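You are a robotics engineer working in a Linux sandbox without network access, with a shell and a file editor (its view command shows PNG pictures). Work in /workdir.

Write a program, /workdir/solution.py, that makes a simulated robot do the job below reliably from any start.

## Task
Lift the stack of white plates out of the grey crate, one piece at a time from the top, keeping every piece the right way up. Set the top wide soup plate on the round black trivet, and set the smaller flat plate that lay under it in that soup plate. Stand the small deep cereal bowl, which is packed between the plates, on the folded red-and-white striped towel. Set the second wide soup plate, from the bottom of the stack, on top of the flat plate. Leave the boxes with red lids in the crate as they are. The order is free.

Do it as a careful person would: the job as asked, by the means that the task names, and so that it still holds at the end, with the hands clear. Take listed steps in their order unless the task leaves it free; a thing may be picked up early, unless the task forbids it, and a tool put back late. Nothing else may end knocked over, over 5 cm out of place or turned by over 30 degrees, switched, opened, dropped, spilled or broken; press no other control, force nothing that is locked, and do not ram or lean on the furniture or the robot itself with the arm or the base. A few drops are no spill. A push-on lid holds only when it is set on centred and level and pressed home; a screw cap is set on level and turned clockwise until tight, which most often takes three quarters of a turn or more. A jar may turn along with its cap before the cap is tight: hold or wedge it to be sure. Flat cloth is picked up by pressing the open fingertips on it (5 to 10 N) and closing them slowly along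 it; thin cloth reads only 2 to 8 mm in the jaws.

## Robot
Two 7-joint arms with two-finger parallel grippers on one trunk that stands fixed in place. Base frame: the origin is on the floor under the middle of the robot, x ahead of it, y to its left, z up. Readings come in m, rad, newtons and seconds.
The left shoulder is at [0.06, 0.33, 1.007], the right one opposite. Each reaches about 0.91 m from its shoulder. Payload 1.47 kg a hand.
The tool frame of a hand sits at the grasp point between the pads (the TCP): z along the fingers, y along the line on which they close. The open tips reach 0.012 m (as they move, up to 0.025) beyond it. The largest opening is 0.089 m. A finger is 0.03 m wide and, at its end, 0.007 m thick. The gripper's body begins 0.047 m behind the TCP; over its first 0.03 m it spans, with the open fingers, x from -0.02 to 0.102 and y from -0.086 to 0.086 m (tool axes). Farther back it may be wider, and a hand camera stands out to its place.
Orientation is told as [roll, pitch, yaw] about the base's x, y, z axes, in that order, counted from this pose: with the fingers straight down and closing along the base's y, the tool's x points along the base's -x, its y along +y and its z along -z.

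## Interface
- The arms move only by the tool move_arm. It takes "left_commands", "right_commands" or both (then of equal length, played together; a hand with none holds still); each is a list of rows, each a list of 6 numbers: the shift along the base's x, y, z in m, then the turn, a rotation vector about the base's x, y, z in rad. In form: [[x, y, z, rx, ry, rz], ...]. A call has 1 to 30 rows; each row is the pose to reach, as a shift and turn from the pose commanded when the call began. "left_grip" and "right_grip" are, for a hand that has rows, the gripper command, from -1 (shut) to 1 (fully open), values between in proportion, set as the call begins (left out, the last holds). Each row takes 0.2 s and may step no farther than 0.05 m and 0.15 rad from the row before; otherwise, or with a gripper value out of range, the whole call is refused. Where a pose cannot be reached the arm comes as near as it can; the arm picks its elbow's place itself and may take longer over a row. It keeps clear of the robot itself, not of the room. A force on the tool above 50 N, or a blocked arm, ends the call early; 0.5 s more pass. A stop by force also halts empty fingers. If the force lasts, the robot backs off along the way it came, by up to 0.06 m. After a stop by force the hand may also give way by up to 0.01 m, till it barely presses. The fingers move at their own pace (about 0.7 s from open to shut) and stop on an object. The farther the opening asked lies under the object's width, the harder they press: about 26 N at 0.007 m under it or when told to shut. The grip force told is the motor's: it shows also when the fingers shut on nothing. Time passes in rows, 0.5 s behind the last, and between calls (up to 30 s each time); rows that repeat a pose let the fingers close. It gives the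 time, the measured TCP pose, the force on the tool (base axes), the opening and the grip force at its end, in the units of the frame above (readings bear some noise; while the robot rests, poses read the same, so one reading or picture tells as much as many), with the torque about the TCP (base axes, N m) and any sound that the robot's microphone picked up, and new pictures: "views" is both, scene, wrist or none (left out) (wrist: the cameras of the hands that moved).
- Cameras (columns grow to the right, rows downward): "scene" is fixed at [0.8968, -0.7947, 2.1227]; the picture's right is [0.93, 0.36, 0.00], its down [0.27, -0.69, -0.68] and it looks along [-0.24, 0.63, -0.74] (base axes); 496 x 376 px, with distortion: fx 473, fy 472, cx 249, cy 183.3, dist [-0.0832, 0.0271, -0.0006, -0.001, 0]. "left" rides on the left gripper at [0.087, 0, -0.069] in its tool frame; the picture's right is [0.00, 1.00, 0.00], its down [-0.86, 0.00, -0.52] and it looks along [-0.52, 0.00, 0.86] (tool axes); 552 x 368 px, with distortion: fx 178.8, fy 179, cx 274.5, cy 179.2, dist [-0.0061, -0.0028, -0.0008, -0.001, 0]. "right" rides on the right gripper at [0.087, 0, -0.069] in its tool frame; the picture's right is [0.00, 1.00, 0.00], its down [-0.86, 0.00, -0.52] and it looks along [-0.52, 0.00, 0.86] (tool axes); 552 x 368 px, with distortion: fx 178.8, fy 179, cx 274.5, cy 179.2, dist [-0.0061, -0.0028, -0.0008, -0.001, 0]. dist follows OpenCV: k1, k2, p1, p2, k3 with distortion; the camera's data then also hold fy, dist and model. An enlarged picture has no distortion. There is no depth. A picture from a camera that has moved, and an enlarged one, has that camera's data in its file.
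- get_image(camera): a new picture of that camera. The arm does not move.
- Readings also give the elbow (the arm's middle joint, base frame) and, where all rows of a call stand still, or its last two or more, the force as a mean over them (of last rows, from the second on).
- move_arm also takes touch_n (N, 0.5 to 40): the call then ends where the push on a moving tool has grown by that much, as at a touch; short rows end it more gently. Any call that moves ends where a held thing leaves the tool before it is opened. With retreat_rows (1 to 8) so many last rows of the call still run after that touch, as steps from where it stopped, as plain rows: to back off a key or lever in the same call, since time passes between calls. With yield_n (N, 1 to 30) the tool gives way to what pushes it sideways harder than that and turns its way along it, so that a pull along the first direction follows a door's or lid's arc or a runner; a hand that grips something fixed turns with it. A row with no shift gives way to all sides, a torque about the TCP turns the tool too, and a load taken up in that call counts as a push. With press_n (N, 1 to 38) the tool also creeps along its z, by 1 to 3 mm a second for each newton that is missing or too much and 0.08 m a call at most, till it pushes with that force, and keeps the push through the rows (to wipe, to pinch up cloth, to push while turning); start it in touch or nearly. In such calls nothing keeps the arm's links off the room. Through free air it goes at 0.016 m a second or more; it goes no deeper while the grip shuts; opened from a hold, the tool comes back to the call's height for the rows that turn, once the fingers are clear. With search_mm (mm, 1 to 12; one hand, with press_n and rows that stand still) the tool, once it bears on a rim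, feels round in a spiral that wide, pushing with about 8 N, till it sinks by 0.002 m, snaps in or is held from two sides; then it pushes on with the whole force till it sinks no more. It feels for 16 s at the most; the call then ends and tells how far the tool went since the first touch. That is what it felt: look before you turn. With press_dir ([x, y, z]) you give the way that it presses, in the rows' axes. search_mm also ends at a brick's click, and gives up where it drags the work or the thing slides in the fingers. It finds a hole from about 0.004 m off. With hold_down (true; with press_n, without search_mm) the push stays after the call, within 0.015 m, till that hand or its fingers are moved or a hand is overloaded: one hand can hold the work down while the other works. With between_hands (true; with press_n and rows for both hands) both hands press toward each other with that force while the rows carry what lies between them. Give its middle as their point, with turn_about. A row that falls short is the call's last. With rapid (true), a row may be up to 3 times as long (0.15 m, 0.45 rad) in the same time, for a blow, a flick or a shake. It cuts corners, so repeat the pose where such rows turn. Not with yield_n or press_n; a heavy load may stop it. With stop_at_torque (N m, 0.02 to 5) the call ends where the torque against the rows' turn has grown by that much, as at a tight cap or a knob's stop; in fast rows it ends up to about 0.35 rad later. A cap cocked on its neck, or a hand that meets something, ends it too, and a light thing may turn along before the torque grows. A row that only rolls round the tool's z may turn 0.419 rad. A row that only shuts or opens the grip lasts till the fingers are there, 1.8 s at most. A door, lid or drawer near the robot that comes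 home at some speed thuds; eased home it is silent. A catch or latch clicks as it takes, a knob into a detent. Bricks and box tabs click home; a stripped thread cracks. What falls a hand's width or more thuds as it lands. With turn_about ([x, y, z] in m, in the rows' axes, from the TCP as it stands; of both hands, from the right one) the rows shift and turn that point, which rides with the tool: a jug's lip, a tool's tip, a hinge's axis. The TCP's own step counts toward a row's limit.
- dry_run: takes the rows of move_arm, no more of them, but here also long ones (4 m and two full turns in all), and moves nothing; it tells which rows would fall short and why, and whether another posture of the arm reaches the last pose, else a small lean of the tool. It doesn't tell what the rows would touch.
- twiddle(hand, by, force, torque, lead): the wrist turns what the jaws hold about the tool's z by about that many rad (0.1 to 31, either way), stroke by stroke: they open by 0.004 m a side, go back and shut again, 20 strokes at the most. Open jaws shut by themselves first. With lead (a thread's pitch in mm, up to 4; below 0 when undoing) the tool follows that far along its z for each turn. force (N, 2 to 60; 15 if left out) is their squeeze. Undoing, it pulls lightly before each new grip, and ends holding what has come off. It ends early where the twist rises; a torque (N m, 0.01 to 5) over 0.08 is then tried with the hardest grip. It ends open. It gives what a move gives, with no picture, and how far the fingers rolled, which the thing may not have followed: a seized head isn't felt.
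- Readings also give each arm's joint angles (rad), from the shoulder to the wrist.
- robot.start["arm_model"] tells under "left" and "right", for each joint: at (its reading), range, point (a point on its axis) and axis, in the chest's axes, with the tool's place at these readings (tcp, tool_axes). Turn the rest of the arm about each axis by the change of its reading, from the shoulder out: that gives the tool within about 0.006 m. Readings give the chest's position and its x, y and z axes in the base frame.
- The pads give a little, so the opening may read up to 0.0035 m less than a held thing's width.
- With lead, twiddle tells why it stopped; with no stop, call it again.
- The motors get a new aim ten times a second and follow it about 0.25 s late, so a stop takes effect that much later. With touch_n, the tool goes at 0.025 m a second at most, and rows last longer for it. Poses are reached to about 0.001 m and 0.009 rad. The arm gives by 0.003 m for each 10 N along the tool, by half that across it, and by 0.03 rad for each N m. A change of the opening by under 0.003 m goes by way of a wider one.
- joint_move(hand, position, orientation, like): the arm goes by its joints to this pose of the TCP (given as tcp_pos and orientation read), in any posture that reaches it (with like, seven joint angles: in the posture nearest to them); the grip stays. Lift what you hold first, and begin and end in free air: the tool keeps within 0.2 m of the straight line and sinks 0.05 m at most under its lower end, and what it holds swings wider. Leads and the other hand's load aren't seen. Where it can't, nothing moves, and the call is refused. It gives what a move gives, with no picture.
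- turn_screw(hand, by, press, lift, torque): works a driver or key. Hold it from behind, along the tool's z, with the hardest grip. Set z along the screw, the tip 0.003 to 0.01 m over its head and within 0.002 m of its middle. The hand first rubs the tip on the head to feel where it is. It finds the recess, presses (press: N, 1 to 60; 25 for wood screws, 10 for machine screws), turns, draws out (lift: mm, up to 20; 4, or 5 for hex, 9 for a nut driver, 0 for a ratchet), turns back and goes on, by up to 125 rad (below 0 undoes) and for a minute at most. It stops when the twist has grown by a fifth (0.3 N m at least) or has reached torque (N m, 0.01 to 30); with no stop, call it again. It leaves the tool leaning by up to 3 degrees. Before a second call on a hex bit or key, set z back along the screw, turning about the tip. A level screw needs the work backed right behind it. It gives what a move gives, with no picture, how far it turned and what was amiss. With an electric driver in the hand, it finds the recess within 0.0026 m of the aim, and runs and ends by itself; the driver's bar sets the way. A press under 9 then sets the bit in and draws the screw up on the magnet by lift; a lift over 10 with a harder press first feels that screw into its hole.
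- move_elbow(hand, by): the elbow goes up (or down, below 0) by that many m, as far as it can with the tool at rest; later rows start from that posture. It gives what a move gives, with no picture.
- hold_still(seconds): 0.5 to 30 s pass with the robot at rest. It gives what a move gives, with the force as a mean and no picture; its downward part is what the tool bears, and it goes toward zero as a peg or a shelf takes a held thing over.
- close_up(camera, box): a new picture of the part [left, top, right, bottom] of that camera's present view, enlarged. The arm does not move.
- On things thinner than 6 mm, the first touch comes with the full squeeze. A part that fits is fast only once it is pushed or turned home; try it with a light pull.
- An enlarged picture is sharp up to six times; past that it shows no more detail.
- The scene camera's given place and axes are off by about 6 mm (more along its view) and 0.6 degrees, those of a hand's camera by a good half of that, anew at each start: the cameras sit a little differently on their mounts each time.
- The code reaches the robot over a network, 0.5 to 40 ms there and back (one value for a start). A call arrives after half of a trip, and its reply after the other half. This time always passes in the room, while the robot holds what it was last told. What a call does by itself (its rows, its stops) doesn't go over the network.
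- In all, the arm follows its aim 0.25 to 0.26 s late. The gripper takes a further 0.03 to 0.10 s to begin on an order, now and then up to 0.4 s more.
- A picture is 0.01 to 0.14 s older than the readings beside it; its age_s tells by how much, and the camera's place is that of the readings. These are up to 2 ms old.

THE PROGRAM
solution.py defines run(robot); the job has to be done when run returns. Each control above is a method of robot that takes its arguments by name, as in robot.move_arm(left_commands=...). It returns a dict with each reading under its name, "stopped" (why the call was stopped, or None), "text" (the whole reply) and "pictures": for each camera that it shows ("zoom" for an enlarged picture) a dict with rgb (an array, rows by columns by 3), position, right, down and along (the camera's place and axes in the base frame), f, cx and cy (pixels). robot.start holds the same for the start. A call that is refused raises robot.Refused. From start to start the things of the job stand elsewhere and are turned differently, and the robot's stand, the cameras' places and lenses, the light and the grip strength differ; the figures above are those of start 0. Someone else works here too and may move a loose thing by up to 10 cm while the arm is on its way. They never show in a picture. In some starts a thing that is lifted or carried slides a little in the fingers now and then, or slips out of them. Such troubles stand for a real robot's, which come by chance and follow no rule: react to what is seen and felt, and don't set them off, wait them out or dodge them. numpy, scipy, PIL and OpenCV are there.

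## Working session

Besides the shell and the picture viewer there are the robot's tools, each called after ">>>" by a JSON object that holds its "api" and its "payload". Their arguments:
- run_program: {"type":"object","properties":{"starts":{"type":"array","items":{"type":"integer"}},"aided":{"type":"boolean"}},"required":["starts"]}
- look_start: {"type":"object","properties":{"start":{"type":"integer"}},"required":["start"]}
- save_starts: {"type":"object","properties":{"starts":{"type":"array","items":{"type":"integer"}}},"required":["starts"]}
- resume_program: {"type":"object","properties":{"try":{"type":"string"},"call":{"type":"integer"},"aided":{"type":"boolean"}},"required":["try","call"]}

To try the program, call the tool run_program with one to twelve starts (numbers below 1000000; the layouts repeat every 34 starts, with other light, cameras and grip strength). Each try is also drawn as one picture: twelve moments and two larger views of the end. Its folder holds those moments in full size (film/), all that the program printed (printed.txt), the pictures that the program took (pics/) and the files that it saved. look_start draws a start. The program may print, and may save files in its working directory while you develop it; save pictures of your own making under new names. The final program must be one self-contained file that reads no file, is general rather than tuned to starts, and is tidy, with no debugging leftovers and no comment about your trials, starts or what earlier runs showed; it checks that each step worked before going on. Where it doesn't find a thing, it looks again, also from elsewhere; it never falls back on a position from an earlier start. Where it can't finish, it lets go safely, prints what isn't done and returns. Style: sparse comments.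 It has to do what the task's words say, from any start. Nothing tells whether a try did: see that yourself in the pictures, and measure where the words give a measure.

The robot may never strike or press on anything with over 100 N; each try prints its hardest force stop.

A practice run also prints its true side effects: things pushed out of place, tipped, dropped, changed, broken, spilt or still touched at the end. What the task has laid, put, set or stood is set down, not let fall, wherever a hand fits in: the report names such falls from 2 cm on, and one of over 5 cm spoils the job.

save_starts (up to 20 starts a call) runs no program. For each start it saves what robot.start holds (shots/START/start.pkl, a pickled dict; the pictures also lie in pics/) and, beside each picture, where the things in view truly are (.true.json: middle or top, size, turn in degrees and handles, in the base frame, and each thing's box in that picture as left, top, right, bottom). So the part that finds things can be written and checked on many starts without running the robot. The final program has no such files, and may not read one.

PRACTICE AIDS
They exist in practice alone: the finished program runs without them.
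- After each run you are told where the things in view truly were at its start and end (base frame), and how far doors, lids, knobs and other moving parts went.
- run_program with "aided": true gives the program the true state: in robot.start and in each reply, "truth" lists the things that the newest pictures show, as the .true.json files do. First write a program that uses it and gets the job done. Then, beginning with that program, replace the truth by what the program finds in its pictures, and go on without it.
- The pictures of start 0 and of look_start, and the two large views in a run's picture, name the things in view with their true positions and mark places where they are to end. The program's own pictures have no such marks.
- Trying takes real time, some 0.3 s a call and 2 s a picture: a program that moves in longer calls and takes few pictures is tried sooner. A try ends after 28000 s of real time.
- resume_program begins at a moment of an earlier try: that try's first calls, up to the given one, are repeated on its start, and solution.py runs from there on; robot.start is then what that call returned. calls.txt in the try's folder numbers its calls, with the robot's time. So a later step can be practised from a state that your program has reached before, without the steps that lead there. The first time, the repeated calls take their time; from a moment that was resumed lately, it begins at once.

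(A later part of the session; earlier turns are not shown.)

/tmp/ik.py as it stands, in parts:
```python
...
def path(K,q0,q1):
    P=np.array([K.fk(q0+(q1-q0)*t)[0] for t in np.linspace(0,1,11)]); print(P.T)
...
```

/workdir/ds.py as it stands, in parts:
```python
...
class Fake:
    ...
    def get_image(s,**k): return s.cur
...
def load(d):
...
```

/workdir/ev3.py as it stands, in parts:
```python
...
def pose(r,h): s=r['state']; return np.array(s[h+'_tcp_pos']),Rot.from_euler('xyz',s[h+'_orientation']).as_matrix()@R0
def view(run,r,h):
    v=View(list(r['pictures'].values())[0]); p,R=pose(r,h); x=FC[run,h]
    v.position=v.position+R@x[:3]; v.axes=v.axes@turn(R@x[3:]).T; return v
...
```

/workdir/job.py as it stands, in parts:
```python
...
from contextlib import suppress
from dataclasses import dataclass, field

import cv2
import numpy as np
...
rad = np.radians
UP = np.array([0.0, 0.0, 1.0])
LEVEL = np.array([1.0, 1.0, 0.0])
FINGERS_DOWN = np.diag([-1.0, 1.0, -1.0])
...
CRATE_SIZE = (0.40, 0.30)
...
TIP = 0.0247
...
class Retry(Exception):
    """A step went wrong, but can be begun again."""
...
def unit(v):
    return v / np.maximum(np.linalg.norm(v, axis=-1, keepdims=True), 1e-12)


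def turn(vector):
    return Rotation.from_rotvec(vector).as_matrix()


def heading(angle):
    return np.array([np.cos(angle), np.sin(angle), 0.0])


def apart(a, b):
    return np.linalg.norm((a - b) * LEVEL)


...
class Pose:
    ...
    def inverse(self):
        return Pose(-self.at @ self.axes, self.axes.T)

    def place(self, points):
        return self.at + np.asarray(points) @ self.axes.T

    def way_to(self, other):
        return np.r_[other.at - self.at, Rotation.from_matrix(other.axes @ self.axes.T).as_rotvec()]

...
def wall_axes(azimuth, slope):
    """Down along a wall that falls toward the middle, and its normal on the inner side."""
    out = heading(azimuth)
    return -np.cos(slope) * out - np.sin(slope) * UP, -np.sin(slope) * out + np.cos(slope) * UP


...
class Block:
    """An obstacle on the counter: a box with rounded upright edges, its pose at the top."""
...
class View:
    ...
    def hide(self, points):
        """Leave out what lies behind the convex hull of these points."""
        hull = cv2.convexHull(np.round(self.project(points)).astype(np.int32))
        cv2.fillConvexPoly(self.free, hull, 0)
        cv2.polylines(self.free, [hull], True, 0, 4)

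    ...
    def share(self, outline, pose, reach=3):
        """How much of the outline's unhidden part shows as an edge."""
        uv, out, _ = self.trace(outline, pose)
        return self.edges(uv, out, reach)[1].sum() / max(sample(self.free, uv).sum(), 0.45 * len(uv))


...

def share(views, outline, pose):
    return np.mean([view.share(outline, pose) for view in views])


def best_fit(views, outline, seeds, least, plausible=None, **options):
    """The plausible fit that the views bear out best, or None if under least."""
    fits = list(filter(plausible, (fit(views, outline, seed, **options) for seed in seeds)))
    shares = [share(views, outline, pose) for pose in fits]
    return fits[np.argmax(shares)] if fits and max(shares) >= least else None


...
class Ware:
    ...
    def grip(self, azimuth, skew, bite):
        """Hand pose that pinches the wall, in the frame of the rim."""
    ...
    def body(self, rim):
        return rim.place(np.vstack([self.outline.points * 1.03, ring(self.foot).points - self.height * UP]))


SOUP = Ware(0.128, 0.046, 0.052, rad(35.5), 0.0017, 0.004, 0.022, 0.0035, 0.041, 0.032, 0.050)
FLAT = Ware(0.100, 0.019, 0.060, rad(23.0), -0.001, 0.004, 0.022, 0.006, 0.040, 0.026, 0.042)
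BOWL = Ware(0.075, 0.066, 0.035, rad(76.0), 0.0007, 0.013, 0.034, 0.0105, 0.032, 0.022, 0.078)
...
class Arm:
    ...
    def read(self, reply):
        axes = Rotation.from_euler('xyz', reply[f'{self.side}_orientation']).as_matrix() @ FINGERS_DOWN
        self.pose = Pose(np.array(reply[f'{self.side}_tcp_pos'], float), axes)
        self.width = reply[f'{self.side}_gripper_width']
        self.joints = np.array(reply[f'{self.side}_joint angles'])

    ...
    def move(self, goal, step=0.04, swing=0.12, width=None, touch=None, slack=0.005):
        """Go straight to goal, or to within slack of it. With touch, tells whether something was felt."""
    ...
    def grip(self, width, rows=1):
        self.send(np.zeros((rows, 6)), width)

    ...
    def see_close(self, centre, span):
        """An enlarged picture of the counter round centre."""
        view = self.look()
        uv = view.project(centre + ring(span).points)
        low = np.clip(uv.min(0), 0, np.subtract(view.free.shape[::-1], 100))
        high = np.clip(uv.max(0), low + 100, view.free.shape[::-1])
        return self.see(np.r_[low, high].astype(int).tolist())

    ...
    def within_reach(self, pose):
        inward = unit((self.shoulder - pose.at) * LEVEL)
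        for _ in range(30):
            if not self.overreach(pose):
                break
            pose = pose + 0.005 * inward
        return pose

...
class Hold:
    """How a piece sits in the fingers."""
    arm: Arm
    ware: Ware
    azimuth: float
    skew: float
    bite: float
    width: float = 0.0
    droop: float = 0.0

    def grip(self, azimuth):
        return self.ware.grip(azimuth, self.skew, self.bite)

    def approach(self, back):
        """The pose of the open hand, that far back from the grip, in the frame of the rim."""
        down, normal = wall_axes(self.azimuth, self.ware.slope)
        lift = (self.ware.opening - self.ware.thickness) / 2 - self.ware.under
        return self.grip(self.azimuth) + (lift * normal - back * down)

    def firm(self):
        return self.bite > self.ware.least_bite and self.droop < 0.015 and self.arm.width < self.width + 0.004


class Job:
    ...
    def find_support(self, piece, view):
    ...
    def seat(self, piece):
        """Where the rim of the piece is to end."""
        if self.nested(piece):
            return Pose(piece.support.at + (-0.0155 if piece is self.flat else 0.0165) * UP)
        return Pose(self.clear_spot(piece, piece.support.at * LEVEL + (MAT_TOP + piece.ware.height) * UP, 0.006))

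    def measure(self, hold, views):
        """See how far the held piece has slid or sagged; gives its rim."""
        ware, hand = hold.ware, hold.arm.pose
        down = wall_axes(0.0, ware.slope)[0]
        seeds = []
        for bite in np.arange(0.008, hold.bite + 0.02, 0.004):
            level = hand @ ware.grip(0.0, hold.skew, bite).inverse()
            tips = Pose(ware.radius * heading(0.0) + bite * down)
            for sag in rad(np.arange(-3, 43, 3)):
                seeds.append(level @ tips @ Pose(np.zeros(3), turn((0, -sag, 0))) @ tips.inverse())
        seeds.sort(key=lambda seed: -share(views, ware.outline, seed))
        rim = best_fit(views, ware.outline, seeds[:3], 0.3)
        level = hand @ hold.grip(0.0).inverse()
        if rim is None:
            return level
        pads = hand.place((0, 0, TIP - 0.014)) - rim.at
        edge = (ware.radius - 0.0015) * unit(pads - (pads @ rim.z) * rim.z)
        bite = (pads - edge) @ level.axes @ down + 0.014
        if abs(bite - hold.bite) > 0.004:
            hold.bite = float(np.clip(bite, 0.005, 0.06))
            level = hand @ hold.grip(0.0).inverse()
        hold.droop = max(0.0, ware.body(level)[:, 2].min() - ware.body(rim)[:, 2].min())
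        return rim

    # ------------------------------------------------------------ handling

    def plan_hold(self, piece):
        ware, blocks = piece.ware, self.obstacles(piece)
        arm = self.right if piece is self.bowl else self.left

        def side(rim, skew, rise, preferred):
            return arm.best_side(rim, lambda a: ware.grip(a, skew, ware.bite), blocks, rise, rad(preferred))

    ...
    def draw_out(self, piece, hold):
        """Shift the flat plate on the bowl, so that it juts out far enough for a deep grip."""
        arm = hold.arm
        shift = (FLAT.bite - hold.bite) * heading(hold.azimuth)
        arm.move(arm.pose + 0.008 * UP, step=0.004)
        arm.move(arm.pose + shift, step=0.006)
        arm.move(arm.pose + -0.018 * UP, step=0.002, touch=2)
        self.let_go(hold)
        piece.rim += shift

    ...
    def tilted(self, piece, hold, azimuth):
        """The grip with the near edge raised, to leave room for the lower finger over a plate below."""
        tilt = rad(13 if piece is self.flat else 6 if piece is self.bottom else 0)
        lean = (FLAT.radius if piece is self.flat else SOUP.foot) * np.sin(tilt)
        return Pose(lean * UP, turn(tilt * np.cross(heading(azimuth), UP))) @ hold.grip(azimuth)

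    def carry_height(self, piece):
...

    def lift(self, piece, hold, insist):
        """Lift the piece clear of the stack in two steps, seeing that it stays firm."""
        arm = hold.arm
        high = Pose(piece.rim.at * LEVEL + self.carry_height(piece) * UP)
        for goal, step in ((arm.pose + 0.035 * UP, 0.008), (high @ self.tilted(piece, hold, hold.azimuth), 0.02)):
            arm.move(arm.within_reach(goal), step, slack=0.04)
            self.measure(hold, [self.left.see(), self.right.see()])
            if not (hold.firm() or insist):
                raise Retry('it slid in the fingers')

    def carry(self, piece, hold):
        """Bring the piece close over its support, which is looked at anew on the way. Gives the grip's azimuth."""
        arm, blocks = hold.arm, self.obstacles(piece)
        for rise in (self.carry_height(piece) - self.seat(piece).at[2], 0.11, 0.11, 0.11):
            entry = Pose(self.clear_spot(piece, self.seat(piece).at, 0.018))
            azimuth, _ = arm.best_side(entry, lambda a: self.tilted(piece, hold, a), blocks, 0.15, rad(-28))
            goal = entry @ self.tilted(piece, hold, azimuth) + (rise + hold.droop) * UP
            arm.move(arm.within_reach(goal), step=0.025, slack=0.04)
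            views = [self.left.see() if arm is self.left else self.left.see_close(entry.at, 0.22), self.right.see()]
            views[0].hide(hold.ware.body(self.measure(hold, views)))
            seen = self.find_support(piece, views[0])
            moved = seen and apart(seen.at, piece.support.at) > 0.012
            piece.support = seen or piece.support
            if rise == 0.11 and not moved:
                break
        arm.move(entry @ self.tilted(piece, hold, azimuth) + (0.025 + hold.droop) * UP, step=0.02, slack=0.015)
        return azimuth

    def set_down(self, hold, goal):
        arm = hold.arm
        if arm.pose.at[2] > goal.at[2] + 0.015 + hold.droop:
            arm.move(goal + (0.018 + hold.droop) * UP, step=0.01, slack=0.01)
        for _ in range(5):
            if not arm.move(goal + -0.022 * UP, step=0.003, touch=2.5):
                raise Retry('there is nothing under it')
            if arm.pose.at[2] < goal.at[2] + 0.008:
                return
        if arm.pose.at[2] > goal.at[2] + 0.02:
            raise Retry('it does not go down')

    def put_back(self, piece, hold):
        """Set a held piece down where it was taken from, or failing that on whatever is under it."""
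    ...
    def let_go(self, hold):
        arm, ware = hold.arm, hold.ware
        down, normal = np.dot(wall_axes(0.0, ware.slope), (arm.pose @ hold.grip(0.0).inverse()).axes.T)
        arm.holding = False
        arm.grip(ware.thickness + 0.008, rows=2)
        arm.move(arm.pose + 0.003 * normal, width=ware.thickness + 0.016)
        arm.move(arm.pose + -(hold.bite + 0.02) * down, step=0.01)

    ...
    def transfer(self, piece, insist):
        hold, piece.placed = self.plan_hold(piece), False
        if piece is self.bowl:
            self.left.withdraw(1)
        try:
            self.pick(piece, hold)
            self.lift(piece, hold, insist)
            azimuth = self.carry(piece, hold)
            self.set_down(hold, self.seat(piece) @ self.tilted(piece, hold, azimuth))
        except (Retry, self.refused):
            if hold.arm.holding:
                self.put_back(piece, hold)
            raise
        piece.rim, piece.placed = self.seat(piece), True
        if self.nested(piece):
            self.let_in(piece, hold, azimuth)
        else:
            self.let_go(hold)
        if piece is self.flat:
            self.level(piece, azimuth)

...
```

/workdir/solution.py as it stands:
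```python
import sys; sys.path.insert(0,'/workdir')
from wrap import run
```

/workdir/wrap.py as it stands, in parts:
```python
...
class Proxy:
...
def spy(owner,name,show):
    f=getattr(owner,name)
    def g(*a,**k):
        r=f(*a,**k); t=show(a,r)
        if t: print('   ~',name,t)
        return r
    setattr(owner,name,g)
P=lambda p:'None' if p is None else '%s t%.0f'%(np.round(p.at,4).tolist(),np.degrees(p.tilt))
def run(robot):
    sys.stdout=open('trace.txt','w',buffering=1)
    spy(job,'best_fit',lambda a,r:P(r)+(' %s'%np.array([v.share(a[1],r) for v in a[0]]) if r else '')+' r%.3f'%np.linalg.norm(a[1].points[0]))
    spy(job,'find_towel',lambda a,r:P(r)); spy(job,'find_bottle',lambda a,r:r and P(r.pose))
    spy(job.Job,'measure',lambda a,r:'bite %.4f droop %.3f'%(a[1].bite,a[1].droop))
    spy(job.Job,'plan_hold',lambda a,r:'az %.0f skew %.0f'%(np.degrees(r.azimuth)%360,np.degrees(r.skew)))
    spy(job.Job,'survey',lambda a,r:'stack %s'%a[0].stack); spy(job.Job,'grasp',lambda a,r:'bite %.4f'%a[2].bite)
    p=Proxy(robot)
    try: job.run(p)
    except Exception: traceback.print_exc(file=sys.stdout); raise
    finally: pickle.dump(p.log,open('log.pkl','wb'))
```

View /workdir/view/m.png

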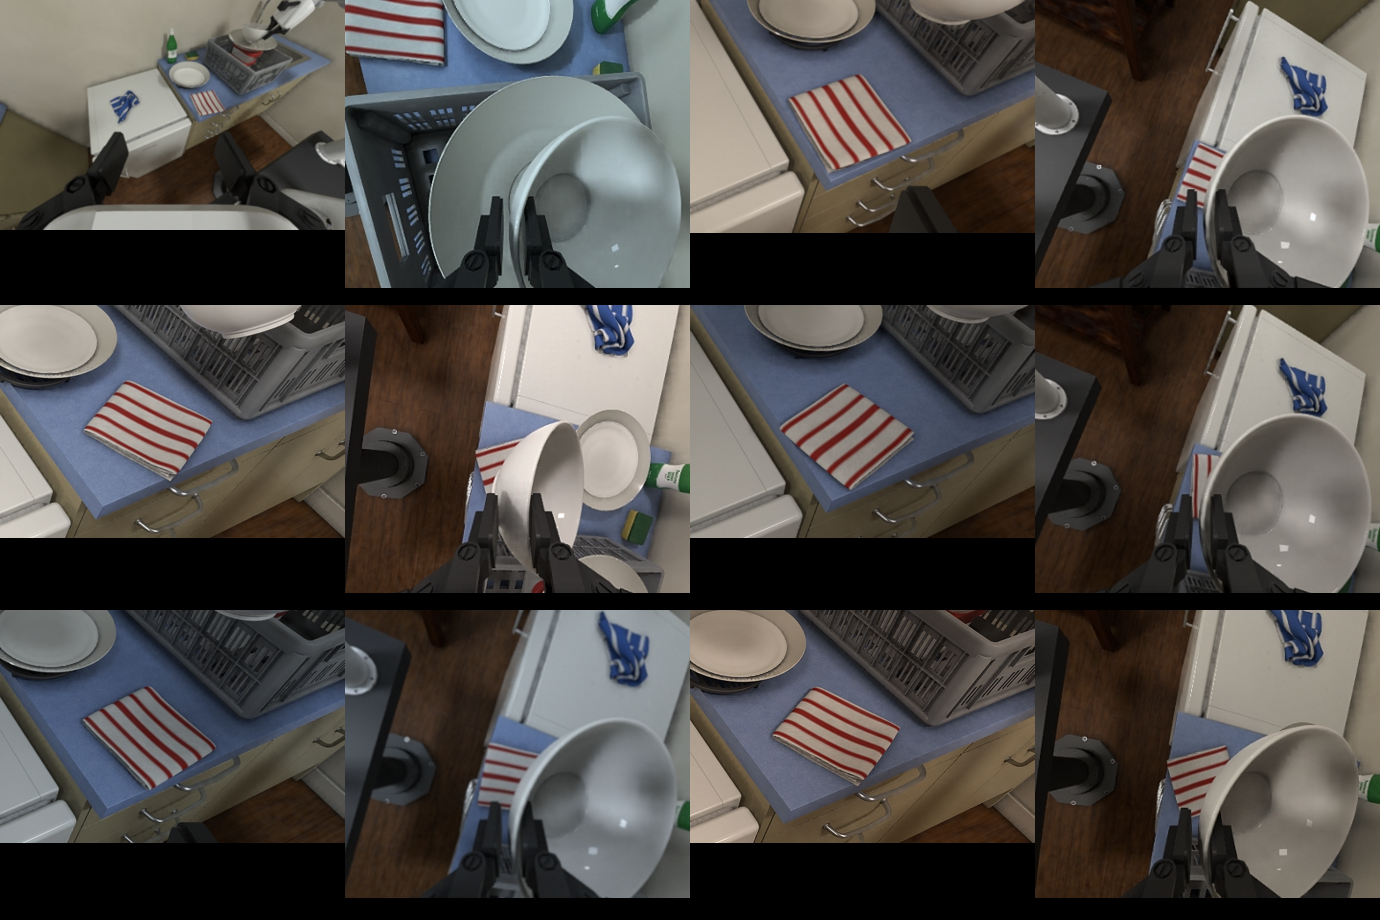

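```bash
cd /workdir; cp job.py /tmp/job_v6.py; python3 - <<'E'
s=open('job.py').read()
def rep(a,b):
    global s
    assert s.count(a)==1,(s.count(a),a)
    s=s.replace(a,b)
a=s.index("    def measure(self, hold, views):"); b=s.index("    # ------------------------------------------------------------ handling")
s=s[:a]+'''    def measure(self, hold):
        """See how far the held piece has slid or sagged; gives its rim."""
        ware, arm = hold.ware, hold.arm
        down, normal = wall_axes(0.0, ware.slope)
        level = arm.pose @ hold.grip(0.0).inverse()
        views = [self.left.see() if arm is self.left else self.left.see_close(level.at, 0.16), self.right.see()]
        seeds = []
        for bite in np.arange(0.009, hold.bite + 0.02, 0.008):
            tips = Pose(ware.radius * heading(0.0) + bite * down)
            pivot = arm.pose @ ware.grip(0.0, hold.skew, bite).inverse() @ tips
            for sag, swivel in product(rad(np.arange(-5, 50, 5)), rad([-12, 0, 12] if hold.skew else [0])):
                seeds.append(pivot @ Pose(np.zeros(3), turn(swivel * normal) @ turn((0, -sag, 0))) @ tips.inverse())
        seeds.sort(key=lambda seed: -share(views, ware.outline, seed, reach=10))
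        rim = best_fit(views, ware.outline, seeds[:5], 0.35, first=0.012)
        if rim:
            pads = arm.pose.place((0, 0, TIP - 0.014)) - rim.at
            edge = (ware.radius - 0.0015) * unit(pads - (pads @ rim.z) * rim.z)
            bite = (pads - edge) @ level.axes @ down + 0.014
            if abs(bite - hold.bite) > 0.004:
                hold.bite = float(np.clip(bite, 0.005, 0.06))
                level = arm.pose @ hold.grip(0.0).inverse()
            hold.droop = max(0.0, ware.body(level)[:, 2].min() - ware.body(rim)[:, 2].min())
        # A piece that sags also prises the jaws apart.
        hold.droop = max(hold.droop, 4 * (arm.width - hold.width - 0.002))
        return rim or level

'''+s[b:]
rep("from dataclasses import dataclass, field\n","from dataclasses import dataclass, field\nfrom itertools import product\n")
rep("""def share(views, outline, pose):
    return np.mean([view.share(outline, pose) for view in views])""","""def share(views, outline, pose, reach=3):
    return np.mean([view.share(outline, pose, reach) for view in views])""")
rep("            self.measure(hold, [self.left.see(), self.right.see()])\n","            self.measure(hold)\n")
rep("""            views = [self.left.see() if arm is self.left else self.left.see_close(entry.at, 0.22), self.right.see()]
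            views[0].hide(hold.ware.body(self.measure(hold, views)))
            seen = self.find_support(piece, views[0])
            moved = seen and apart(seen.at, piece.support.at) > 0.012
            piece.support = seen or piece.support
""","""            view = self.left.see() if arm is self.left else self.left.see_close(entry.at, 0.22)
            view.hide(hold.ware.body(self.measure(hold)))
            seen = self.find_support(piece, view)
            moved = seen and apart(seen.at, piece.support.at) > (0.012 if arm is self.left else 0.02)
            if moved or seen and arm is self.left:
                piece.support = seen
""")
rep("""        for _ in range(5):
            if not arm.move(goal + -0.022 * UP, step=0.003, touch=2.5):
                raise Retry('there is nothing under it')
            if arm.pose.at[2] < goal.at[2] + 0.008:
                return
        if arm.pose.at[2] > goal.at[2] + 0.02:
""","""        for touch in (2.5, 2.5, 4, 6, 8):
            if not arm.move(goal + -0.022 * UP, step=0.003, touch=touch):
                raise Retry('there is nothing under it')
            if arm.pose.at[2] < goal.at[2] + 0.008:
                return
        if arm.pose.at[2] > goal.at[2] + 0.02 + hold.droop:
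""")
rep("""        arm.holding = False
        arm.grip(ware.thickness + 0.008, rows=2)
        arm.move(arm.pose + 0.003 * normal, width=ware.thickness + 0.016)
""","""        arm.holding, width = False, max(arm.width, ware.thickness)
        arm.grip(width + 0.008, rows=2)
        arm.move(arm.pose + 0.003 * normal, width=width + 0.016)
""")
open('job.py','w').write(s)
E
cat > /tmp/evp.py <<'E'
import sys; sys.path.insert(0,'/workdir')
import pickle,glob,re,numpy as np,importlib.util
import job,ds
from job import *
sp=importlib.util.spec_from_file_location('old','/tmp/job_v6.py'); old=importlib.util.module_from_spec(sp); sys.modules['old']=old; sp.loader.exec_module(old)
ds.WANT=('lift','carry')
class A:
    def __init__(s,v,pose,w): s.v=v; s.pose=pose; s.width=w
    def see(s): return s.v
R=[]
for d in sorted(glob.glob('runs/021_start2[589]')+glob.glob('runs/028_start7')+glob.glob('runs/018_start6')+glob.glob('runs/030_start1[026][459]')+glob.glob('runs/030_start1[23][02]')):
    L=ds.load(d)
    for a,b in zip(L,L[1:]):
        st=b['state']
        if b['cam']=='right' and b['tag'].split('<')[0] in('lift','carry') and a['cam']=='left' and a.get('view') and 0.002<st['left_gripper_width']<0.03:
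            hand=Pose(np.array(st['left_tcp_pos']),Rotation.from_euler('xyz',st['left_orientation']).as_matrix()@FINGERS_DOWN)
            t=[x for x in (b.get('truth') or [])+(a.get('truth') or []) if x['name'] in('side plate','striped soup bowl') and np.linalg.norm(x['centre']-hand.at)<0.15]
            if not t: continue
            t=max(t,key=lambda x:x['centre'][2]); ware=FLAT if t['name']=='side plate' else SOUP
            J=Job.__new__(Job); J.left=A(a['view'],hand,st['left_gripper_width']); J.right=A(b['view'],None,0)
            row=[]
            for f in (lambda h:old.Job.measure(None,h,[a['view'],b['view']]),lambda h:J.measure(h)):
                h=Hold(J.left,ware,0,0.0,ware.bite,0.0045); r=f(h)
                row+=[1000*np.linalg.norm(r.at-ware.height/2*r.z-t['centre']),np.degrees(r.tilt)-t['tilt'],1000*h.bite,1000*h.droop]
            R.append(row)
            if max(row[0],row[4])>9 or max(abs(row[1]),abs(row[5]))>3: print(d[5:],b['n'],t['tilt'],np.round(row).astype(int),flush=True)
R=np.array(R); print(len(R),np.round(np.median(abs(R),0),1),np.round(np.percentile(abs(R),90,0),1))
E
time python3 /tmp/evp.py
```

```text
021_start25 81 15 [20 -1 28  2  4  1 40  5]
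021_start28 29 16 [ 8  4 25 52  8  4 25 52]
028_start7 29 13 [13  4 17 46 38  5  5 45]
135 [ 3.7  0.6 41.   3.1  3.5  0.5 41.   3.1] [ 6.   1.  41.   8.5  5.8  1.  41.   8.6]
real	5m3.117s
user	4m48.145s
sys	0m1.149s
```

```bash
cd /workdir; grep -n "survey stack\|r0.218\|find_bottle" runs/030_start101/trace.txt | head -3; sed -n '120,126p' runs/030_start101/calls.txt; cat > exp.py <<'E'
import sys; sys.path.insert(0,'/workdir')
import numpy as np, job, pickle, wrap
from job import *
S0=pickle.load(open('/workdir/shots/0/start.pkl','rb'))
def run(robot):
    robot.start={**S0,**robot.start}
    p=wrap.Proxy(robot); J=Job(p); b=J.bowl
    wrap.spy(job.Job,'measure',lambda a,r:'%s bite %.4f droop %.3f'%(wrap.P(r),a[1].bite,a[1].droop))
    J.stack=np.array([.75,-.18,1.21]); J.crate=Block(Pose(np.array([.75,-.18,1.08])),0.0,np.divide(CRATE_SIZE,2))
    J.top.rim=Pose(np.array([.847,.186,.974])); J.top.done=True
    b.rim=Pose(np.array([.75,-.178,1.162])); b.support=Pose(np.array([.614,.114,.928]))
    h=Hold(J.right,BOWL,rad(164),rad(25),.032,.0133); J.right.holding=J.right.at_work=True
    az=J.carry(b,h); J.set_down(h,J.seat(b)@J.tilted(b,h,az))
    p.get_image(camera='left'); J.let_go(h); p.get_image(camera='left')
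E
cp solution.py /tmp/stub.py; printf "import sys; sys.path.insert(0,'/workdir')\nfrom exp import run\n" > solution.py
```

```text
8:   ~ best_fit [0.751, -0.1788, 1.0808] t0 [0.45 0.5 ] r0.218
9:   ~ find_bottle [1.0654, 0.1806, 1.135] t0
10:   ~ survey stack [ 0.75  -0.179  1.211]
120 192.4 s move_arm
121 192.5 s get_image
122 192.6 s get_image
123 196.9 s move_arm
124 196.9 s get_image
125 197.0 s close_up
126 197.1 s get_image
```

>>> {"api": "resume_program", "payload": {"try": "030_start101", "call": 123, "aided": true}}

```text
start 101: the program ran to its end; ended at 215 s after 24 calls; force stops 0; side effects: none; picture: runs/031_start101/film.png
truly, at the start (base frame, m): striped soup bowl middle [0.759, -0.175, 1.188], turned 0.0 degrees; trivet middle [0.849, 0.203, 0.919], turned 178.0 degrees; side plate middle [0.75, -0.18, 1.168], turned 0.0 degrees; cereal bowl middle [0.75, -0.18, 1.129], turned 0.0 degrees; folded tea towel middle [0.614, 0.114, 0.918], turned -64.0 degrees; striped soup bowl middle [0.75, -0.18, 1.113], turned 0.0 degrees
truly, at the end (base frame, m): striped soup bowl middle [0.847, 0.186, 0.952], turned -25.0 degrees; trivet middle [0.849, 0.203, 0.919], turned 178.0 degrees; side plate middle [0.848, 0.188, 0.949], turned 17.0 degrees; cereal bowl middle [0.56, 0.109, 0.96], turned 31.0 degrees; folded tea towel middle [0.614, 0.114, 0.918], turned -64.0 degrees; striped soup bowl middle [0.749, -0.126, 1.109], turned 0.0 degrees; oblong box lid middle [0.749, -0.16, 1.086], turned 0.0 degrees; food box middle [0.749, -0.169, 1.059], turned 0.0 degrees; square box lid middle [0.75, -0.18, 1.013], turned 0.0 degrees; plastic crate middle [0.75, -0.18, 0.995], turned 0.0 degrees; soup box middle [0.75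, -0.18, 0.968], turned 0.0 degrees; top sink unit drawer middle [0.765, -0.011, 0.779], slid to 0.0 (shut 0.0, open 0.475)
truly, parts that move: top sink unit drawer slides from 0 (shut) to 475 (open) mm: 0 at the start, 0 to 0 on the way, 0 at the end; second sink unit drawer slides from 0 (shut) to 475 (open) mm: 0 at the start, 0 to 0 on the way, 0 at the end
1 196 r carry [0.5383, 0.0902, 1.2326] F [-0.1, 0.0, -3.0] T0.09 w 0.0234 q [0.4 0.4 0.2 1.4] 
       cereal b [0.581, 0.108, 1.155] t40 | folded t [0.614, 0.114, 0.918] t0 | oblong b [0.749, -0.16, 1.086] t18 | plastic  [0.75, -0.18, 0.995] t0 | side pla [0.848, 0.188, 0.949] t1 | square b [0.75, -0.18, 1.013] t0 | striped  [0.749, -0.126, 1.109] t14 | striped  [0.847, 0.186, 0.952] t0 | trivet [0.849, 0.203, 0.919] t0
       cereal b [0.581, 0.107, 1.155] t40
       cereal b [0.581, 0.107, 1.154] t40
   ~ measure [0.607, 0.1078, 1.2407] t0 bite 0.0320 droop 0.032
7 200 r carry [0.5441, 0.0962, 1.1281] F [-0.1, 0.0, -4.1] T0.12 w 0.0234 q [0.4 0.3 0.2 1.1] 
       cereal b [0.587, 0.114, 1.05] t39
   ~ measure [0.607, 0.1172, 1.0825] t38 bite 0.0212 droop 0.051
13 203 r carry [0.543, 0.0972, 1.0719] F [0.1, -0.3, -2.2] T0.16 w 0.0234 q [0.4 0.3 0.2 0.9] 
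14 204 r set_down [0.5429, 0.0947, 1.0655] F [-0.6, 0.2, -3.0] T0.14 w 0.0234 q [0.3 0.3 0.2 0.9] 
15 206 r set_down [0.5427, 0.0956, 1.0524] F [-0.3, 0.3, -3.2] T0.05 w 0.0234 q [0.3 0.3 0.3 0.9] {'stopped in row 6 (right hand)': 'the force on the tool changed by as much as was asked; the commanded p'}
16 206 r set_down [0.5422, 0.0949, 1.0523] F [-0.2, 0.0, -1.5] T0.07 w 0.0234 q [0.3 0.3 0.3 0.9] {'stopped in row 3 (right hand)': 'the force on the tool changed by as much as was asked; the commanded p'}
17 208 r set_down [0.5427, 0.095, 1.0522] F [-0.8, -0.8, -2.1] T0.14 w 0.0234 q [0.3 0.3 0.3 0.9] {'stopped in row 3 (right hand)': 'the force on the tool changed by as much as was asked; the commanded p'}
18 209 r set_down [0.5419, 0.0947, 1.0518] F [-1.1, -0.9, -1.0] T0.05 w 0.023 q [0.3 0.3 0.3 0.9] {'stopped in row 4 (right hand)': 'the force on the tool changed by as much as was asked; the commanded p'}
19 210 r set_down [0.5422, 0.0958, 1.0503] F [0.2, -0.2, 1.0] T0.05 w 0.023 q [0.3 0.3 0.3 0.8] {'stopped in row 5 (right hand)': 'the force on the tool changed by as much as was asked; the commanded p'}
       cereal b [0.586, 0.113, 0.973] t38 | folded t [0.615, 0.114, 0.918] t0
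21 212 r grip<let_go [0.5419, 0.0959, 1.0516] F [-0.7, -0.6, 0.4] T0.05 w 0.0312 q [0.3 0.3 0.3 0.8] 
22 213 r let_go [0.5448, 0.0962, 1.0495] F [-1.0, -0.3, -0.2] T0.04 w 0.0395 q [0.3 0.3 0.2 0.8] 
23 215 r let_go [0.5353, 0.0945, 1.0883] F [0.0, -0.4, -0.6] T0.02 w 0.0391 q [0.3 0.2 0.2 0.9] 
       cereal b [0.56, 0.109, 0.96] t0
```

```bash
cd /workdir; cp exp.py /tmp/exp_bowl.py; cat > exp.py <<'E'
import sys; sys.path.insert(0,'/workdir')
import numpy as np, job, pickle, os
from job import *
S0=pickle.load(open('/workdir/shots/0/start.pkl','rb'))
def show(robot,arm,tag):
    T={}
    for c in('left','right'):
        for t in robot.get_image(camera=c)['truth']:
            if t['name'] in('side plate','striped soup bowl','cereal bowl'): T[str(t['centre'])]='%s %s t%d'%(t['name'][:4],t['centre'],t['tilt'])
    print(tag,np.round(arm.pose.at,3),'w',arm.width,' | '.join(T.values()))
def run(robot):
    robot.start={**S0,**robot.start}
    J=Job(robot); arm=J.left if J.left.width<0.03 else J.right
    s=int(os.getcwd().split('start')[-1])
    way={9:(0.16,0.39,0),101:(-0.134,0.252,0)}.get(s,(0.1,0.35,0))
    up={9:0.035,101:0.03}.get(s,0.05)
    arm.move(arm.pose+up*UP,step=0.02,slack=0.05); show(robot,arm,'up')
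    if s in(9,101):
        goal=Pose(arm.pose.at+way,turn((0,0,-0.4 if s==9 else 0.4))@arm.pose.axes)
        try: arm.move(arm.within_reach(goal),step=0.025,slack=0.05)
        except Retry as e: print('stopped')
        show(robot,arm,'over')
E
grep -n " lift " runs/021_start28/trace.txt runs/028_start7/trace.txt | head -30 | cut -c1-120 | awk 'NR<=2 || /028_start7/' | head -4
```

```text
runs/021_start28/trace.txt:25:24 50 l lift [0.6481, -0.0531, 1.2414] F [-0.3, -0.6, -5.7] T0.57 w 0.004 q [ 0.6  0.3 -0.
runs/021_start28/trace.txt:29:27 51 l lift [0.6482, -0.0513, 1.2558] F [-1.0, 1.9, -3.1] T0.39 w 0.0146 q [ 0.6  0.3 -0.
runs/028_start7/trace.txt:25:24 56 l lift [0.6992, -0.0955, 1.2367] F [-0.3, -0.5, -4.9] T0.56 w 0.0044 q [ 0.7  0.5 -0.
runs/028_start7/trace.txt:29:27 58 l lift [0.6953, -0.0934, 1.2548] F [-1.7, 0.9, -1.8] T0.46 w 0.0144 q [ 0.7  0.5 -0.4
```

>>> {"api": "resume_program", "payload": {"try": "028_start9", "call": 29, "aided": true}}

```text
start 9: the program ran to its end; ended at 59 s after 6 calls; force stops 0; side effects: spare bowl was dropped, not set down; striped soup bowl was let fall 21 cm into its place; picture: runs/032_start9/film.png
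truly, at the start (base frame, m): striped soup bowl middle [0.759, -0.125, 1.188], turned 0.0 degrees; trivet middle [0.915, 0.233, 0.919], turned -170.0 degrees; side plate middle [0.75, -0.13, 1.168], turned 0.0 degrees; cereal bowl middle [0.75, -0.13, 1.129], turned 0.0 degrees; folded tea towel middle [0.616, 0.177, 0.918], turned 62.0 degrees; striped soup bowl middle [0.75, -0.13, 1.113], turned 0.0 degrees
truly, at the end (base frame, m): striped soup bowl middle [0.711, 0.207, 0.951], turned -31.0 degrees; trivet middle [0.923, 0.237, 0.919], turned -167.0 degrees; side plate middle [0.751, -0.13, 1.168], turned 1.0 degrees; cereal bowl middle [0.75, -0.13, 1.129], turned 0.0 degrees; folded tea towel middle [0.616, 0.177, 0.917], turned 62.0 degrees; striped soup bowl middle [0.75, -0.13, 1.113], turned 0.0 degrees; oblong box lid middle [0.75, -0.13, 1.081], turned 0.0 degrees; food box middle [0.75, -0.13, 1.052], turned 0.0 degrees; square box lid middle [0.75, -0.13, 1.013], turned 0.0 degrees; dish soap middle [1.06, 0.23, 1.022], turned -90.0 degrees
up [ 0.65  -0.099  1.285] w 0.0078 stri [0.764, -0.126, 1.205] t25 | side [0.763, -0.132, 1.171] t9 | cere [0.756, -0.131, 1.133] t9 | stri [0.75, -0.13, 1.112] t0
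stopped
over [0.738 0.195 1.293] w 0.0003 stri [0.711, 0.204, 0.951] t13 | side [0.751, -0.13, 1.168] t0 | cere [0.75, -0.13, 1.129] t0 | stri [0.75, -0.13, 1.113] t0 | stri [0.711, 0.207, 0.951] t15
```

>>> {"api": "resume_program", "payload": {"try": "030_start101", "call": 122, "aided": true}}

```text
start 101: the program ran to its end; ended at 193 s after 6 calls; force stops 0; side effects: small bowl was dropped, not set down; cereal bowl was let fall 6 cm into its place; picture: runs/033_start101/film.png
truly, at the start (base frame, m): striped soup bowl middle [0.759, -0.175, 1.188], turned 0.0 degrees; trivet middle [0.849, 0.203, 0.919], turned 178.0 degrees; side plate middle [0.75, -0.18, 1.168], turned 0.0 degrees; cereal bowl middle [0.75, -0.18, 1.129], turned 0.0 degrees; folded tea towel middle [0.614, 0.114, 0.918], turned -64.0 degrees; striped soup bowl middle [0.75, -0.18, 1.113], turned 0.0 degrees
truly, at the end (base frame, m): striped soup bowl middle [0.847, 0.186, 0.952], turned -25.0 degrees; trivet middle [0.849, 0.203, 0.919], turned 178.0 degrees; side plate middle [0.848, 0.188, 0.949], turned 17.0 degrees; cereal bowl middle [0.723, -0.174, 1.131], turned 4.0 degrees; folded tea towel middle [0.614, 0.114, 0.918], turned -64.0 degrees; striped soup bowl middle [0.749, -0.18, 1.113], turned 0.0 degrees; oblong box lid middle [0.75, -0.18, 1.08], turned 0.0 degrees; food box middle [0.75, -0.18, 1.051], turned 0.0 degrees; square box lid middle [0.75, -0.18, 1.013], turned 0.0 degrees; plastic crate middle [0.75, -0.18, 0.995], turned 0.0 degrees; soup box middle [0.75, -0.18, 0.968], turned 0.0 degrees
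truly, parts that move: top sink unit drawer slides from 0 (shut) to 475 (open) mm: 0 at the start, 0 to 0 on the way, 0 at the end; second sink unit drawer slides from 0 (shut) to 475 (open) mm: 0 at the start, 0 to 0 on the way, 0 at the end
up [ 0.671 -0.165  1.264] w 0.0 stri [0.847, 0.186, 0.952] t0 | side [0.848, 0.188, 0.949] t1 | cere [0.707, -0.167, 1.136] t14 | stri [0.749, -0.18, 1.113] t0 | cere [0.713, -0.17, 1.133] t8 | stri [0.749, -0.179, 1.113] t0
stopped
over [ 0.671 -0.165  1.263] w 0.0 stri [0.847, 0.186, 0.952] t0 | side [0.848, 0.188, 0.949] t1 | cere [0.723, -0.174, 1.131] t5 | stri [0.749, -0.18, 1.113] t0
```

```bash
cd /workdir; python3 - <<'E'
s=open('job.py').read()
def rep(a,b):
    global s
    assert s.count(a)==1,(s.count(a),a)
    s=s.replace(a,b)
rep("""    droop: float = 0.0

""","""    droop: float = 0.0
    insist: bool = False    # go on even if it slides

""")
rep("""    def lift(self, piece, hold, insist):
""","""    def check(self, hold):
        self.measure(hold)
        if not (hold.firm() or hold.insist):
            raise Retry('it slid in the fingers')

    def lift(self, piece, hold):
""")
rep("""            self.measure(hold)
            if not (hold.firm() or insist):
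                raise Retry('it slid in the fingers')

    def carry(self, piece, hold):
""","""            self.check(hold)

    def cross_stack(self, piece, hold, goal):
        \"\"\"Set out for goal in short legs, so that a piece that sags is not dragged over the others.\"\"\"
        arm, start, way = hold.arm, hold.arm.pose, hold.arm.pose.way_to(goal)
        length = apart(start.at, goal.at)
        for part in np.arange(0.025, min(length, 0.16), 0.03) / length:
            arm.move(Pose(start.at + part * way[:3], turn(part * way[3:]) @ start.axes), step=0.02, slack=0.04)
            if abs(arm.width - hold.width) > 0.002:
                self.check(hold)

    def carry(self, piece, hold):
""")
rep("""            goal = entry @ self.tilted(piece, hold, azimuth) + (rise + hold.droop) * UP
            arm.move(arm.within_reach(goal), step=0.025, slack=0.04)
""","""            goal = arm.within_reach(entry @ self.tilted(piece, hold, azimuth) + (rise + hold.droop) * UP)
            if rise > 0.11:
                self.cross_stack(piece, hold, goal)
            arm.move(goal, step=0.025, slack=0.04)
""")
rep("""        hold, piece.placed = self.plan_hold(piece), False
""","""        hold = self.plan_hold(piece)
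        hold.insist, piece.placed = insist, False
""")
rep("            self.lift(piece, hold, insist)\n","            self.lift(piece, hold)\n")
open('job.py','w').write(s)
E
cat > exp.py <<'E'
import sys; sys.path.insert(0,'/workdir')
import numpy as np, job, pickle, wrap, os
from job import *
S0=pickle.load(open('/workdir/shots/0/start.pkl','rb'))
def run(robot):
    robot.start={**S0,**robot.start}
    p=wrap.Proxy(robot); J=Job(p)
    wrap.spy(job.Job,'measure',lambda a,r:'%s bite %.4f droop %.3f'%(wrap.P(r),a[1].bite,a[1].droop))
    if os.getcwd().endswith('t9'):
        J.stack=np.array([.75,-.13,1.21]); b=J.top; b.rim=Pose(np.array([.759,-.1234,1.2106])); b.support=Pose(np.array([.915,.234,.926]))
        h=Hold(J.left,SOUP,rad(167),0.0,.036,.0038)
    else:
        J.stack=np.array([.75,-.18,1.21]); b=J.bowl
        J.top.rim=Pose(np.array([.847,.186,.974])); J.top.done=True
        b.rim=Pose(np.array([.75,-.178,1.162])); b.support=Pose(np.array([.614,.114,.928]))
        h=Hold(J.right,BOWL,rad(164),rad(25),.032,.0133)
    J.crate=Block(Pose(J.stack*LEVEL+1.08*UP),0.0,np.divide(CRATE_SIZE,2))
    h.arm.holding=h.arm.at_work=True
    try: J.carry(b,h)
    except Retry as e:
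        print(e)
        if h.arm.holding: J.put_back(b,h)
    p.get_image(camera='left'); p.get_image(camera='right')
E
```

```text
(no output)
```

>>> {"api": "resume_program", "payload": {"try": "028_start9", "call": 29, "aided": true}}

```text
start 9: the program ran to its end; ended at 73 s after 14 calls; force stops 0; side effects: none; picture: runs/034_start9/film.png
truly, at the start (base frame, m): striped soup bowl middle [0.759, -0.125, 1.188], turned 0.0 degrees; trivet middle [0.915, 0.233, 0.919], turned -170.0 degrees; side plate middle [0.75, -0.13, 1.168], turned 0.0 degrees; cereal bowl middle [0.75, -0.13, 1.129], turned 0.0 degrees; folded tea towel middle [0.616, 0.177, 0.918], turned 62.0 degrees; striped soup bowl middle [0.75, -0.13, 1.113], turned 0.0 degrees
truly, at the end (base frame, m): striped soup bowl middle [0.776, -0.117, 1.19], turned 2.0 degrees; trivet middle [0.915, 0.233, 0.919], turned -170.0 degrees; side plate middle [0.766, -0.123, 1.168], turned 3.0 degrees; cereal bowl middle [0.751, -0.13, 1.129], turned 0.0 degrees; folded tea towel middle [0.616, 0.177, 0.918], turned 62.0 degrees; striped soup bowl middle [0.751, -0.13, 1.113], turned 0.0 degrees; oblong box lid middle [0.751, -0.13, 1.081], turned 0.0 degrees; food box middle [0.751, -0.13, 1.052], turned 0.0 degrees; square box lid middle [0.75, -0.13, 1.013], turned 0.0 degrees; plastic crate middle [0.75, -0.13, 0.995], turned 0.0 degrees; soup box middle [0.75, -0.13, 0.968], turned 0.0 degrees
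1 56 l cross_stack<carry [0.6582, -0.0749, 1.2527] F [0.1, 0.6, -4.9] T0.60 w 0.0041 q [ 0.6  0.3 -0.6  0.7] 
2 57 l cross_stack<carry [0.6703, -0.0472, 1.2548] F [1.2, 0.6, -2.3] T0.38 w 0.0126 q [ 0.5  0.3 -0.5  0.7] {'heard': 'pop'}
       cereal b [0.761, -0.124, 1.137] t18 | folded t [0.616, 0.177, 0.918] t0 | oblong b [0.75, -0.13, 1.08] t0 | plastic  [0.75, -0.13, 0.995] t0 | side pla [0.78, -0.115, 1.171] t16 | square b [0.75, -0.13, 1.013] t0 | striped  [0.75, -0.13, 1.113] t0 | striped  [0.79, -0.068, 1.193] t17 | trivet [0.915, 0.233, 0.919] t0
       cereal b [0.758, -0.126, 1.136] t14 | side pla [0.78, -0.115, 1.17] t11 | striped  [0.793, -0.07, 1.197] t14
   ~ measure [0.782, -0.0797, 1.26] t0 bite 0.0360 droop 0.027
it slid in the fingers
5 60 l rise<put_back [0.67, -0.0472, 1.3038] F [-0.1, 0.0, -4.5] T0.60 w 0.009 q [ 0.5  0.4 -0.4  0.9] {'heard': 'snap'}
6 61 l put_back [0.6349, -0.0882, 1.3158] F [-0.7, -0.4, -5.2] T0.57 w 0.009 q [ 0.7  0.4 -0.6  1. ] 
7 63 l set_down<put_back [0.6453, -0.0976, 1.25] F [-1.1, -0.8, -4.7] T0.50 w 0.007 q [ 0.7  0.4 -0.6  0.8] {'heard': 'pop, pop'}
8 66 l set_down<put_back [0.645, -0.098, 1.2138] F [-0.4, 0.7, -2.6] T0.11 w 0.0044 q [ 0.7  0.3 -0.7  0.7] {'heard': 'snap', 'stopped in row 15 (left hand)': 'the force on the tool changed by as much as was asked; the commanded p'}
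9 68 l set_down<put_back [0.6454, -0.0975, 1.2112] F [-0.9, 0.5, -1.4] T0.10 w 0.0044 q [ 0.7  0.3 -0.7  0.7] {'heard': 'pop, snap', 'stopped in row 4 (left hand)': 'the force on the tool changed by as much as was asked; the commanded p'}
10 69 l grip<let_go [0.6459, -0.0968, 1.209] F [0.1, 0.4, 0.5] T0.03 w 0.012 q [ 0.7  0.3 -0.7  0.7] {'heard': 'snap'}
11 71 l let_go<put_back [0.6477, -0.0974, 1.2114] F [-0.7, -0.3, -0.3] T0.04 w 0.02 q [ 0.7  0.3 -0.7  0.7] 
12 72 l let_go<put_back [0.6023, -0.0879, 1.2435] F [0.5, -0.3, 0.2] T0.04 w 0.02 q [ 0.7  0.2 -0.7  0.8] 
       cereal b [0.751, -0.13, 1.129] t0 | oblong b [0.751, -0.13, 1.081] t0 | side pla [0.766, -0.123, 1.168] t4 | striped  [0.751, -0.13, 1.113] t0 | striped  [0.776, -0.117, 1.19] t4
```

>>> {"api": "resume_program", "payload": {"try": "030_start101", "call": 122, "aided": true}}

```text
start 101: the program ran to its end; ended at 203 s after 12 calls; force stops 0; side effects: none; picture: runs/035_start101/film.png
truly, at the start (base frame, m): striped soup bowl middle [0.759, -0.175, 1.188], turned 0.0 degrees; trivet middle [0.849, 0.203, 0.919], turned 178.0 degrees; side plate middle [0.75, -0.18, 1.168], turned 0.0 degrees; cereal bowl middle [0.75, -0.18, 1.129], turned 0.0 degrees; folded tea towel middle [0.614, 0.114, 0.918], turned -64.0 degrees; striped soup bowl middle [0.75, -0.18, 1.113], turned 0.0 degrees
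truly, at the end (base frame, m): striped soup bowl middle [0.847, 0.186, 0.952], turned -25.0 degrees; trivet middle [0.849, 0.203, 0.919], turned 178.0 degrees; side plate middle [0.848, 0.188, 0.949], turned 17.0 degrees; cereal bowl middle [0.757, -0.17, 1.128], turned 15.0 degrees; folded tea towel middle [0.614, 0.114, 0.918], turned -64.0 degrees; striped soup bowl middle [0.75, -0.18, 1.112], turned 0.0 degrees; oblong box lid middle [0.75, -0.18, 1.08], turned 0.0 degrees; food box middle [0.75, -0.18, 1.051], turned 0.0 degrees; square box lid middle [0.75, -0.18, 1.013], turned 0.0 degrees; plastic crate middle [0.75, -0.18, 0.995], turned 0.0 degrees; soup box middle [0.75, -0.18, 0.968], turned 0.0 degrees
truly, parts that move: top sink unit drawer slides from 0 (shut) to 475 (open) mm: 0 at the start, 0 to 0 on the way, 0 at the end
1 192 r cross_stack<carry [0.6593, -0.1426, 1.2334] F [1.1, 0.2, -1.2] T0.13 w 0.0253 q [0.1 0.3 0.2 1.4] {'heard': 'pop'}
       cereal b [0.693, -0.143, 1.151] t50 | folded t [0.614, 0.114, 0.918] t0 | oblong b [0.75, -0.18, 1.08] t0 | plastic  [0.75, -0.18, 0.995] t0 | side pla [0.848, 0.188, 0.949] t1 | square b [0.75, -0.18, 1.013] t0 | striped  [0.75, -0.18, 1.113] t0 | striped  [0.847, 0.186, 0.952] t0 | trivet [0.849, 0.203, 0.919] t0
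       cereal b [0.693, -0.142, 1.151] t50 | striped  [0.749, -0.18, 1.113] t0
       cereal b [0.694, -0.143, 1.151] t50
   ~ measure [0.7293, -0.1541, 1.2415] t0 bite 0.0320 droop 0.040
it slid in the fingers
5 196 r set_down<put_back [0.6771, -0.1619, 1.2242] F [-4.2, 1.8, 12.0] T0.27 w 0.024 q [0.1 0.4 0.3 1.4] {'heard': 'pop, snap'}
6 197 r set_down<put_back [0.6846, -0.1646, 1.1986] F [-0.2, 0.2, -1.7] T0.17 w 0.0068 q [0.1 0.4 0.2 1.3] {'heard': 'snap'}
7 199 r put_back [0.684, -0.1645, 1.176] F [0.9, -0.1, -0.7] T0.13 w 0.0059 q [0.1 0.3 0.2 1.2] {'stopped in row 7 (right hand)': 'the force on the tool changed by as much as was asked; the commanded p'}
8 200 r grip<let_go [0.6843, -0.1645, 1.1765] F [0.4, -0.8, 0.3] T0.03 w 0.0208 q [0.1 0.3 0.2 1.3] 
9 201 r let_go<put_back [0.6874, -0.1649, 1.1761] F [0.0, -0.5, 0.3] T0.01 w 0.0289 q [0.1 0.3 0.2 1.3] 
10 202 r let_go<put_back [0.6751, -0.1606, 1.2268] F [-0.2, 0.0, 1.3] T0.05 w 0.0289 q [0.1 0.4 0.2 1.4] 
       cereal b [0.757, -0.17, 1.128] t0 | striped  [0.75, -0.18, 1.112] t0
```

```bash
cd /workdir; python3 - <<'E'
s=open('job.py').read()
def rep(a,b):
    global s
    assert s.count(a)==1,(s.count(a),a)
    s=s.replace(a,b)
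rep("""    droop: float = 0.0
    insist: bool = False    # go on even if it slides
""","""    droop: float = 0.0      # of its lowest point
    drift: np.ndarray = 0.0  # of its foot, sideways
    insist: bool = False    # go on even if it slides
""".replace("np.ndarray = 0.0  #","object = 0.0     #"))
rep("""            hold.droop = max(0.0, ware.body(level)[:, 2].min() - ware.body(rim)[:, 2].min())
""","""            hold.droop = max(0.0, ware.body(level)[:, 2].min() - ware.body(rim)[:, 2].min())
            if ware is BOWL:
                hold.drift = (rim.place(-ware.height * UP) - level.place(-ware.height * UP)) * LEVEL
""")
rep("""        return Pose(lean * UP, turn(tilt * np.cross(heading(azimuth), UP))) @ hold.grip(azimuth)
""","""        return Pose(lean * UP - hold.drift, turn(tilt * np.cross(heading(azimuth), UP))) @ hold.grip(azimuth)
""")
rep("(0.025 + hold.droop) * UP, step=0.02, slack=0.015)","(0.025 + 1.6 * hold.droop) * UP, step=0.02, slack=0.015)")
rep("""        arm = hold.arm
        if arm.pose.at[2] > goal.at[2] + 0.015 + hold.droop:
            arm.move(goal + (0.018 + hold.droop) * UP, step=0.01, slack=0.01)
""","""        arm, clear = hold.arm, 0.018 + 1.6 * hold.droop
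        if arm.pose.at[2] > goal.at[2] + clear:
            arm.move(goal + clear * UP, step=0.01, slack=0.01)
""")
rep("    drift: object = 0.0     # of its foot, sideways\n","    drift: tuple = (0, 0, 0)  # of its foot\n")
rep("    droop: float = 0.0      # of its lowest point\n","    droop: float = 0.0        # of its lowest point\n")
rep("    insist: bool = False    # go on even if it slides\n","    insist: bool = False      # go on even if it slides\n")
open('job.py','w').write(s)
E
cp /tmp/stub.py solution.py; cat solution.py; sed -i "s/lambda a,r:'bite %.4f droop %.3f'%(a\[1\].bite,a\[1\].droop))/lambda a,r:'bite %.4f droop %.3f'%(a[1].bite,a[1].droop))/" wrap.py; python3 -c "import job"
```

```text
import sys; sys.path.insert(0,'/workdir')
from wrap import run
```

>>> {"api": "run_program", "payload": {"starts": [206], "aided": true}}

```text
start 206: the program ran to its end; ended at 283 s after 213 calls; force stops 0; side effects: none; picture: runs/036_start206/film.png
truly, at the start (base frame, m): striped soup bowl middle [0.809, -0.175, 1.188], turned 0.0 degrees; trivet middle [0.89, 0.152, 0.919], turned 40.0 degrees; side plate middle [0.8, -0.18, 1.168], turned 0.0 degrees; cereal bowl middle [0.8, -0.18, 1.129], turned 0.0 degrees; folded tea towel middle [0.665, 0.15, 0.918], turned 0.0 degrees; striped soup bowl middle [0.8, -0.18, 1.113], turned 0.0 degrees
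truly, at the end (base frame, m): striped soup bowl middle [0.893, 0.148, 0.952], turned -6.0 degrees; trivet middle [0.89, 0.152, 0.919], turned 40.0 degrees; side plate middle [0.893, 0.149, 0.949], turned 10.0 degrees; cereal bowl middle [0.668, 0.152, 0.961], turned 31.0 degrees; folded tea towel middle [0.665, 0.15, 0.918], turned 0.0 degrees; striped soup bowl middle [0.891, 0.148, 0.969], turned 17.0 degrees
truly, parts that move: top sink unit drawer slides from 0 (shut) to 475 (open) mm: 0 at the start, 0 to 0 on the way, 0 at the end; second sink unit drawer slides from 0 (shut) to 475 (open) mm: 0 at the start, 0 to 0 on the way, 0 at the end
```

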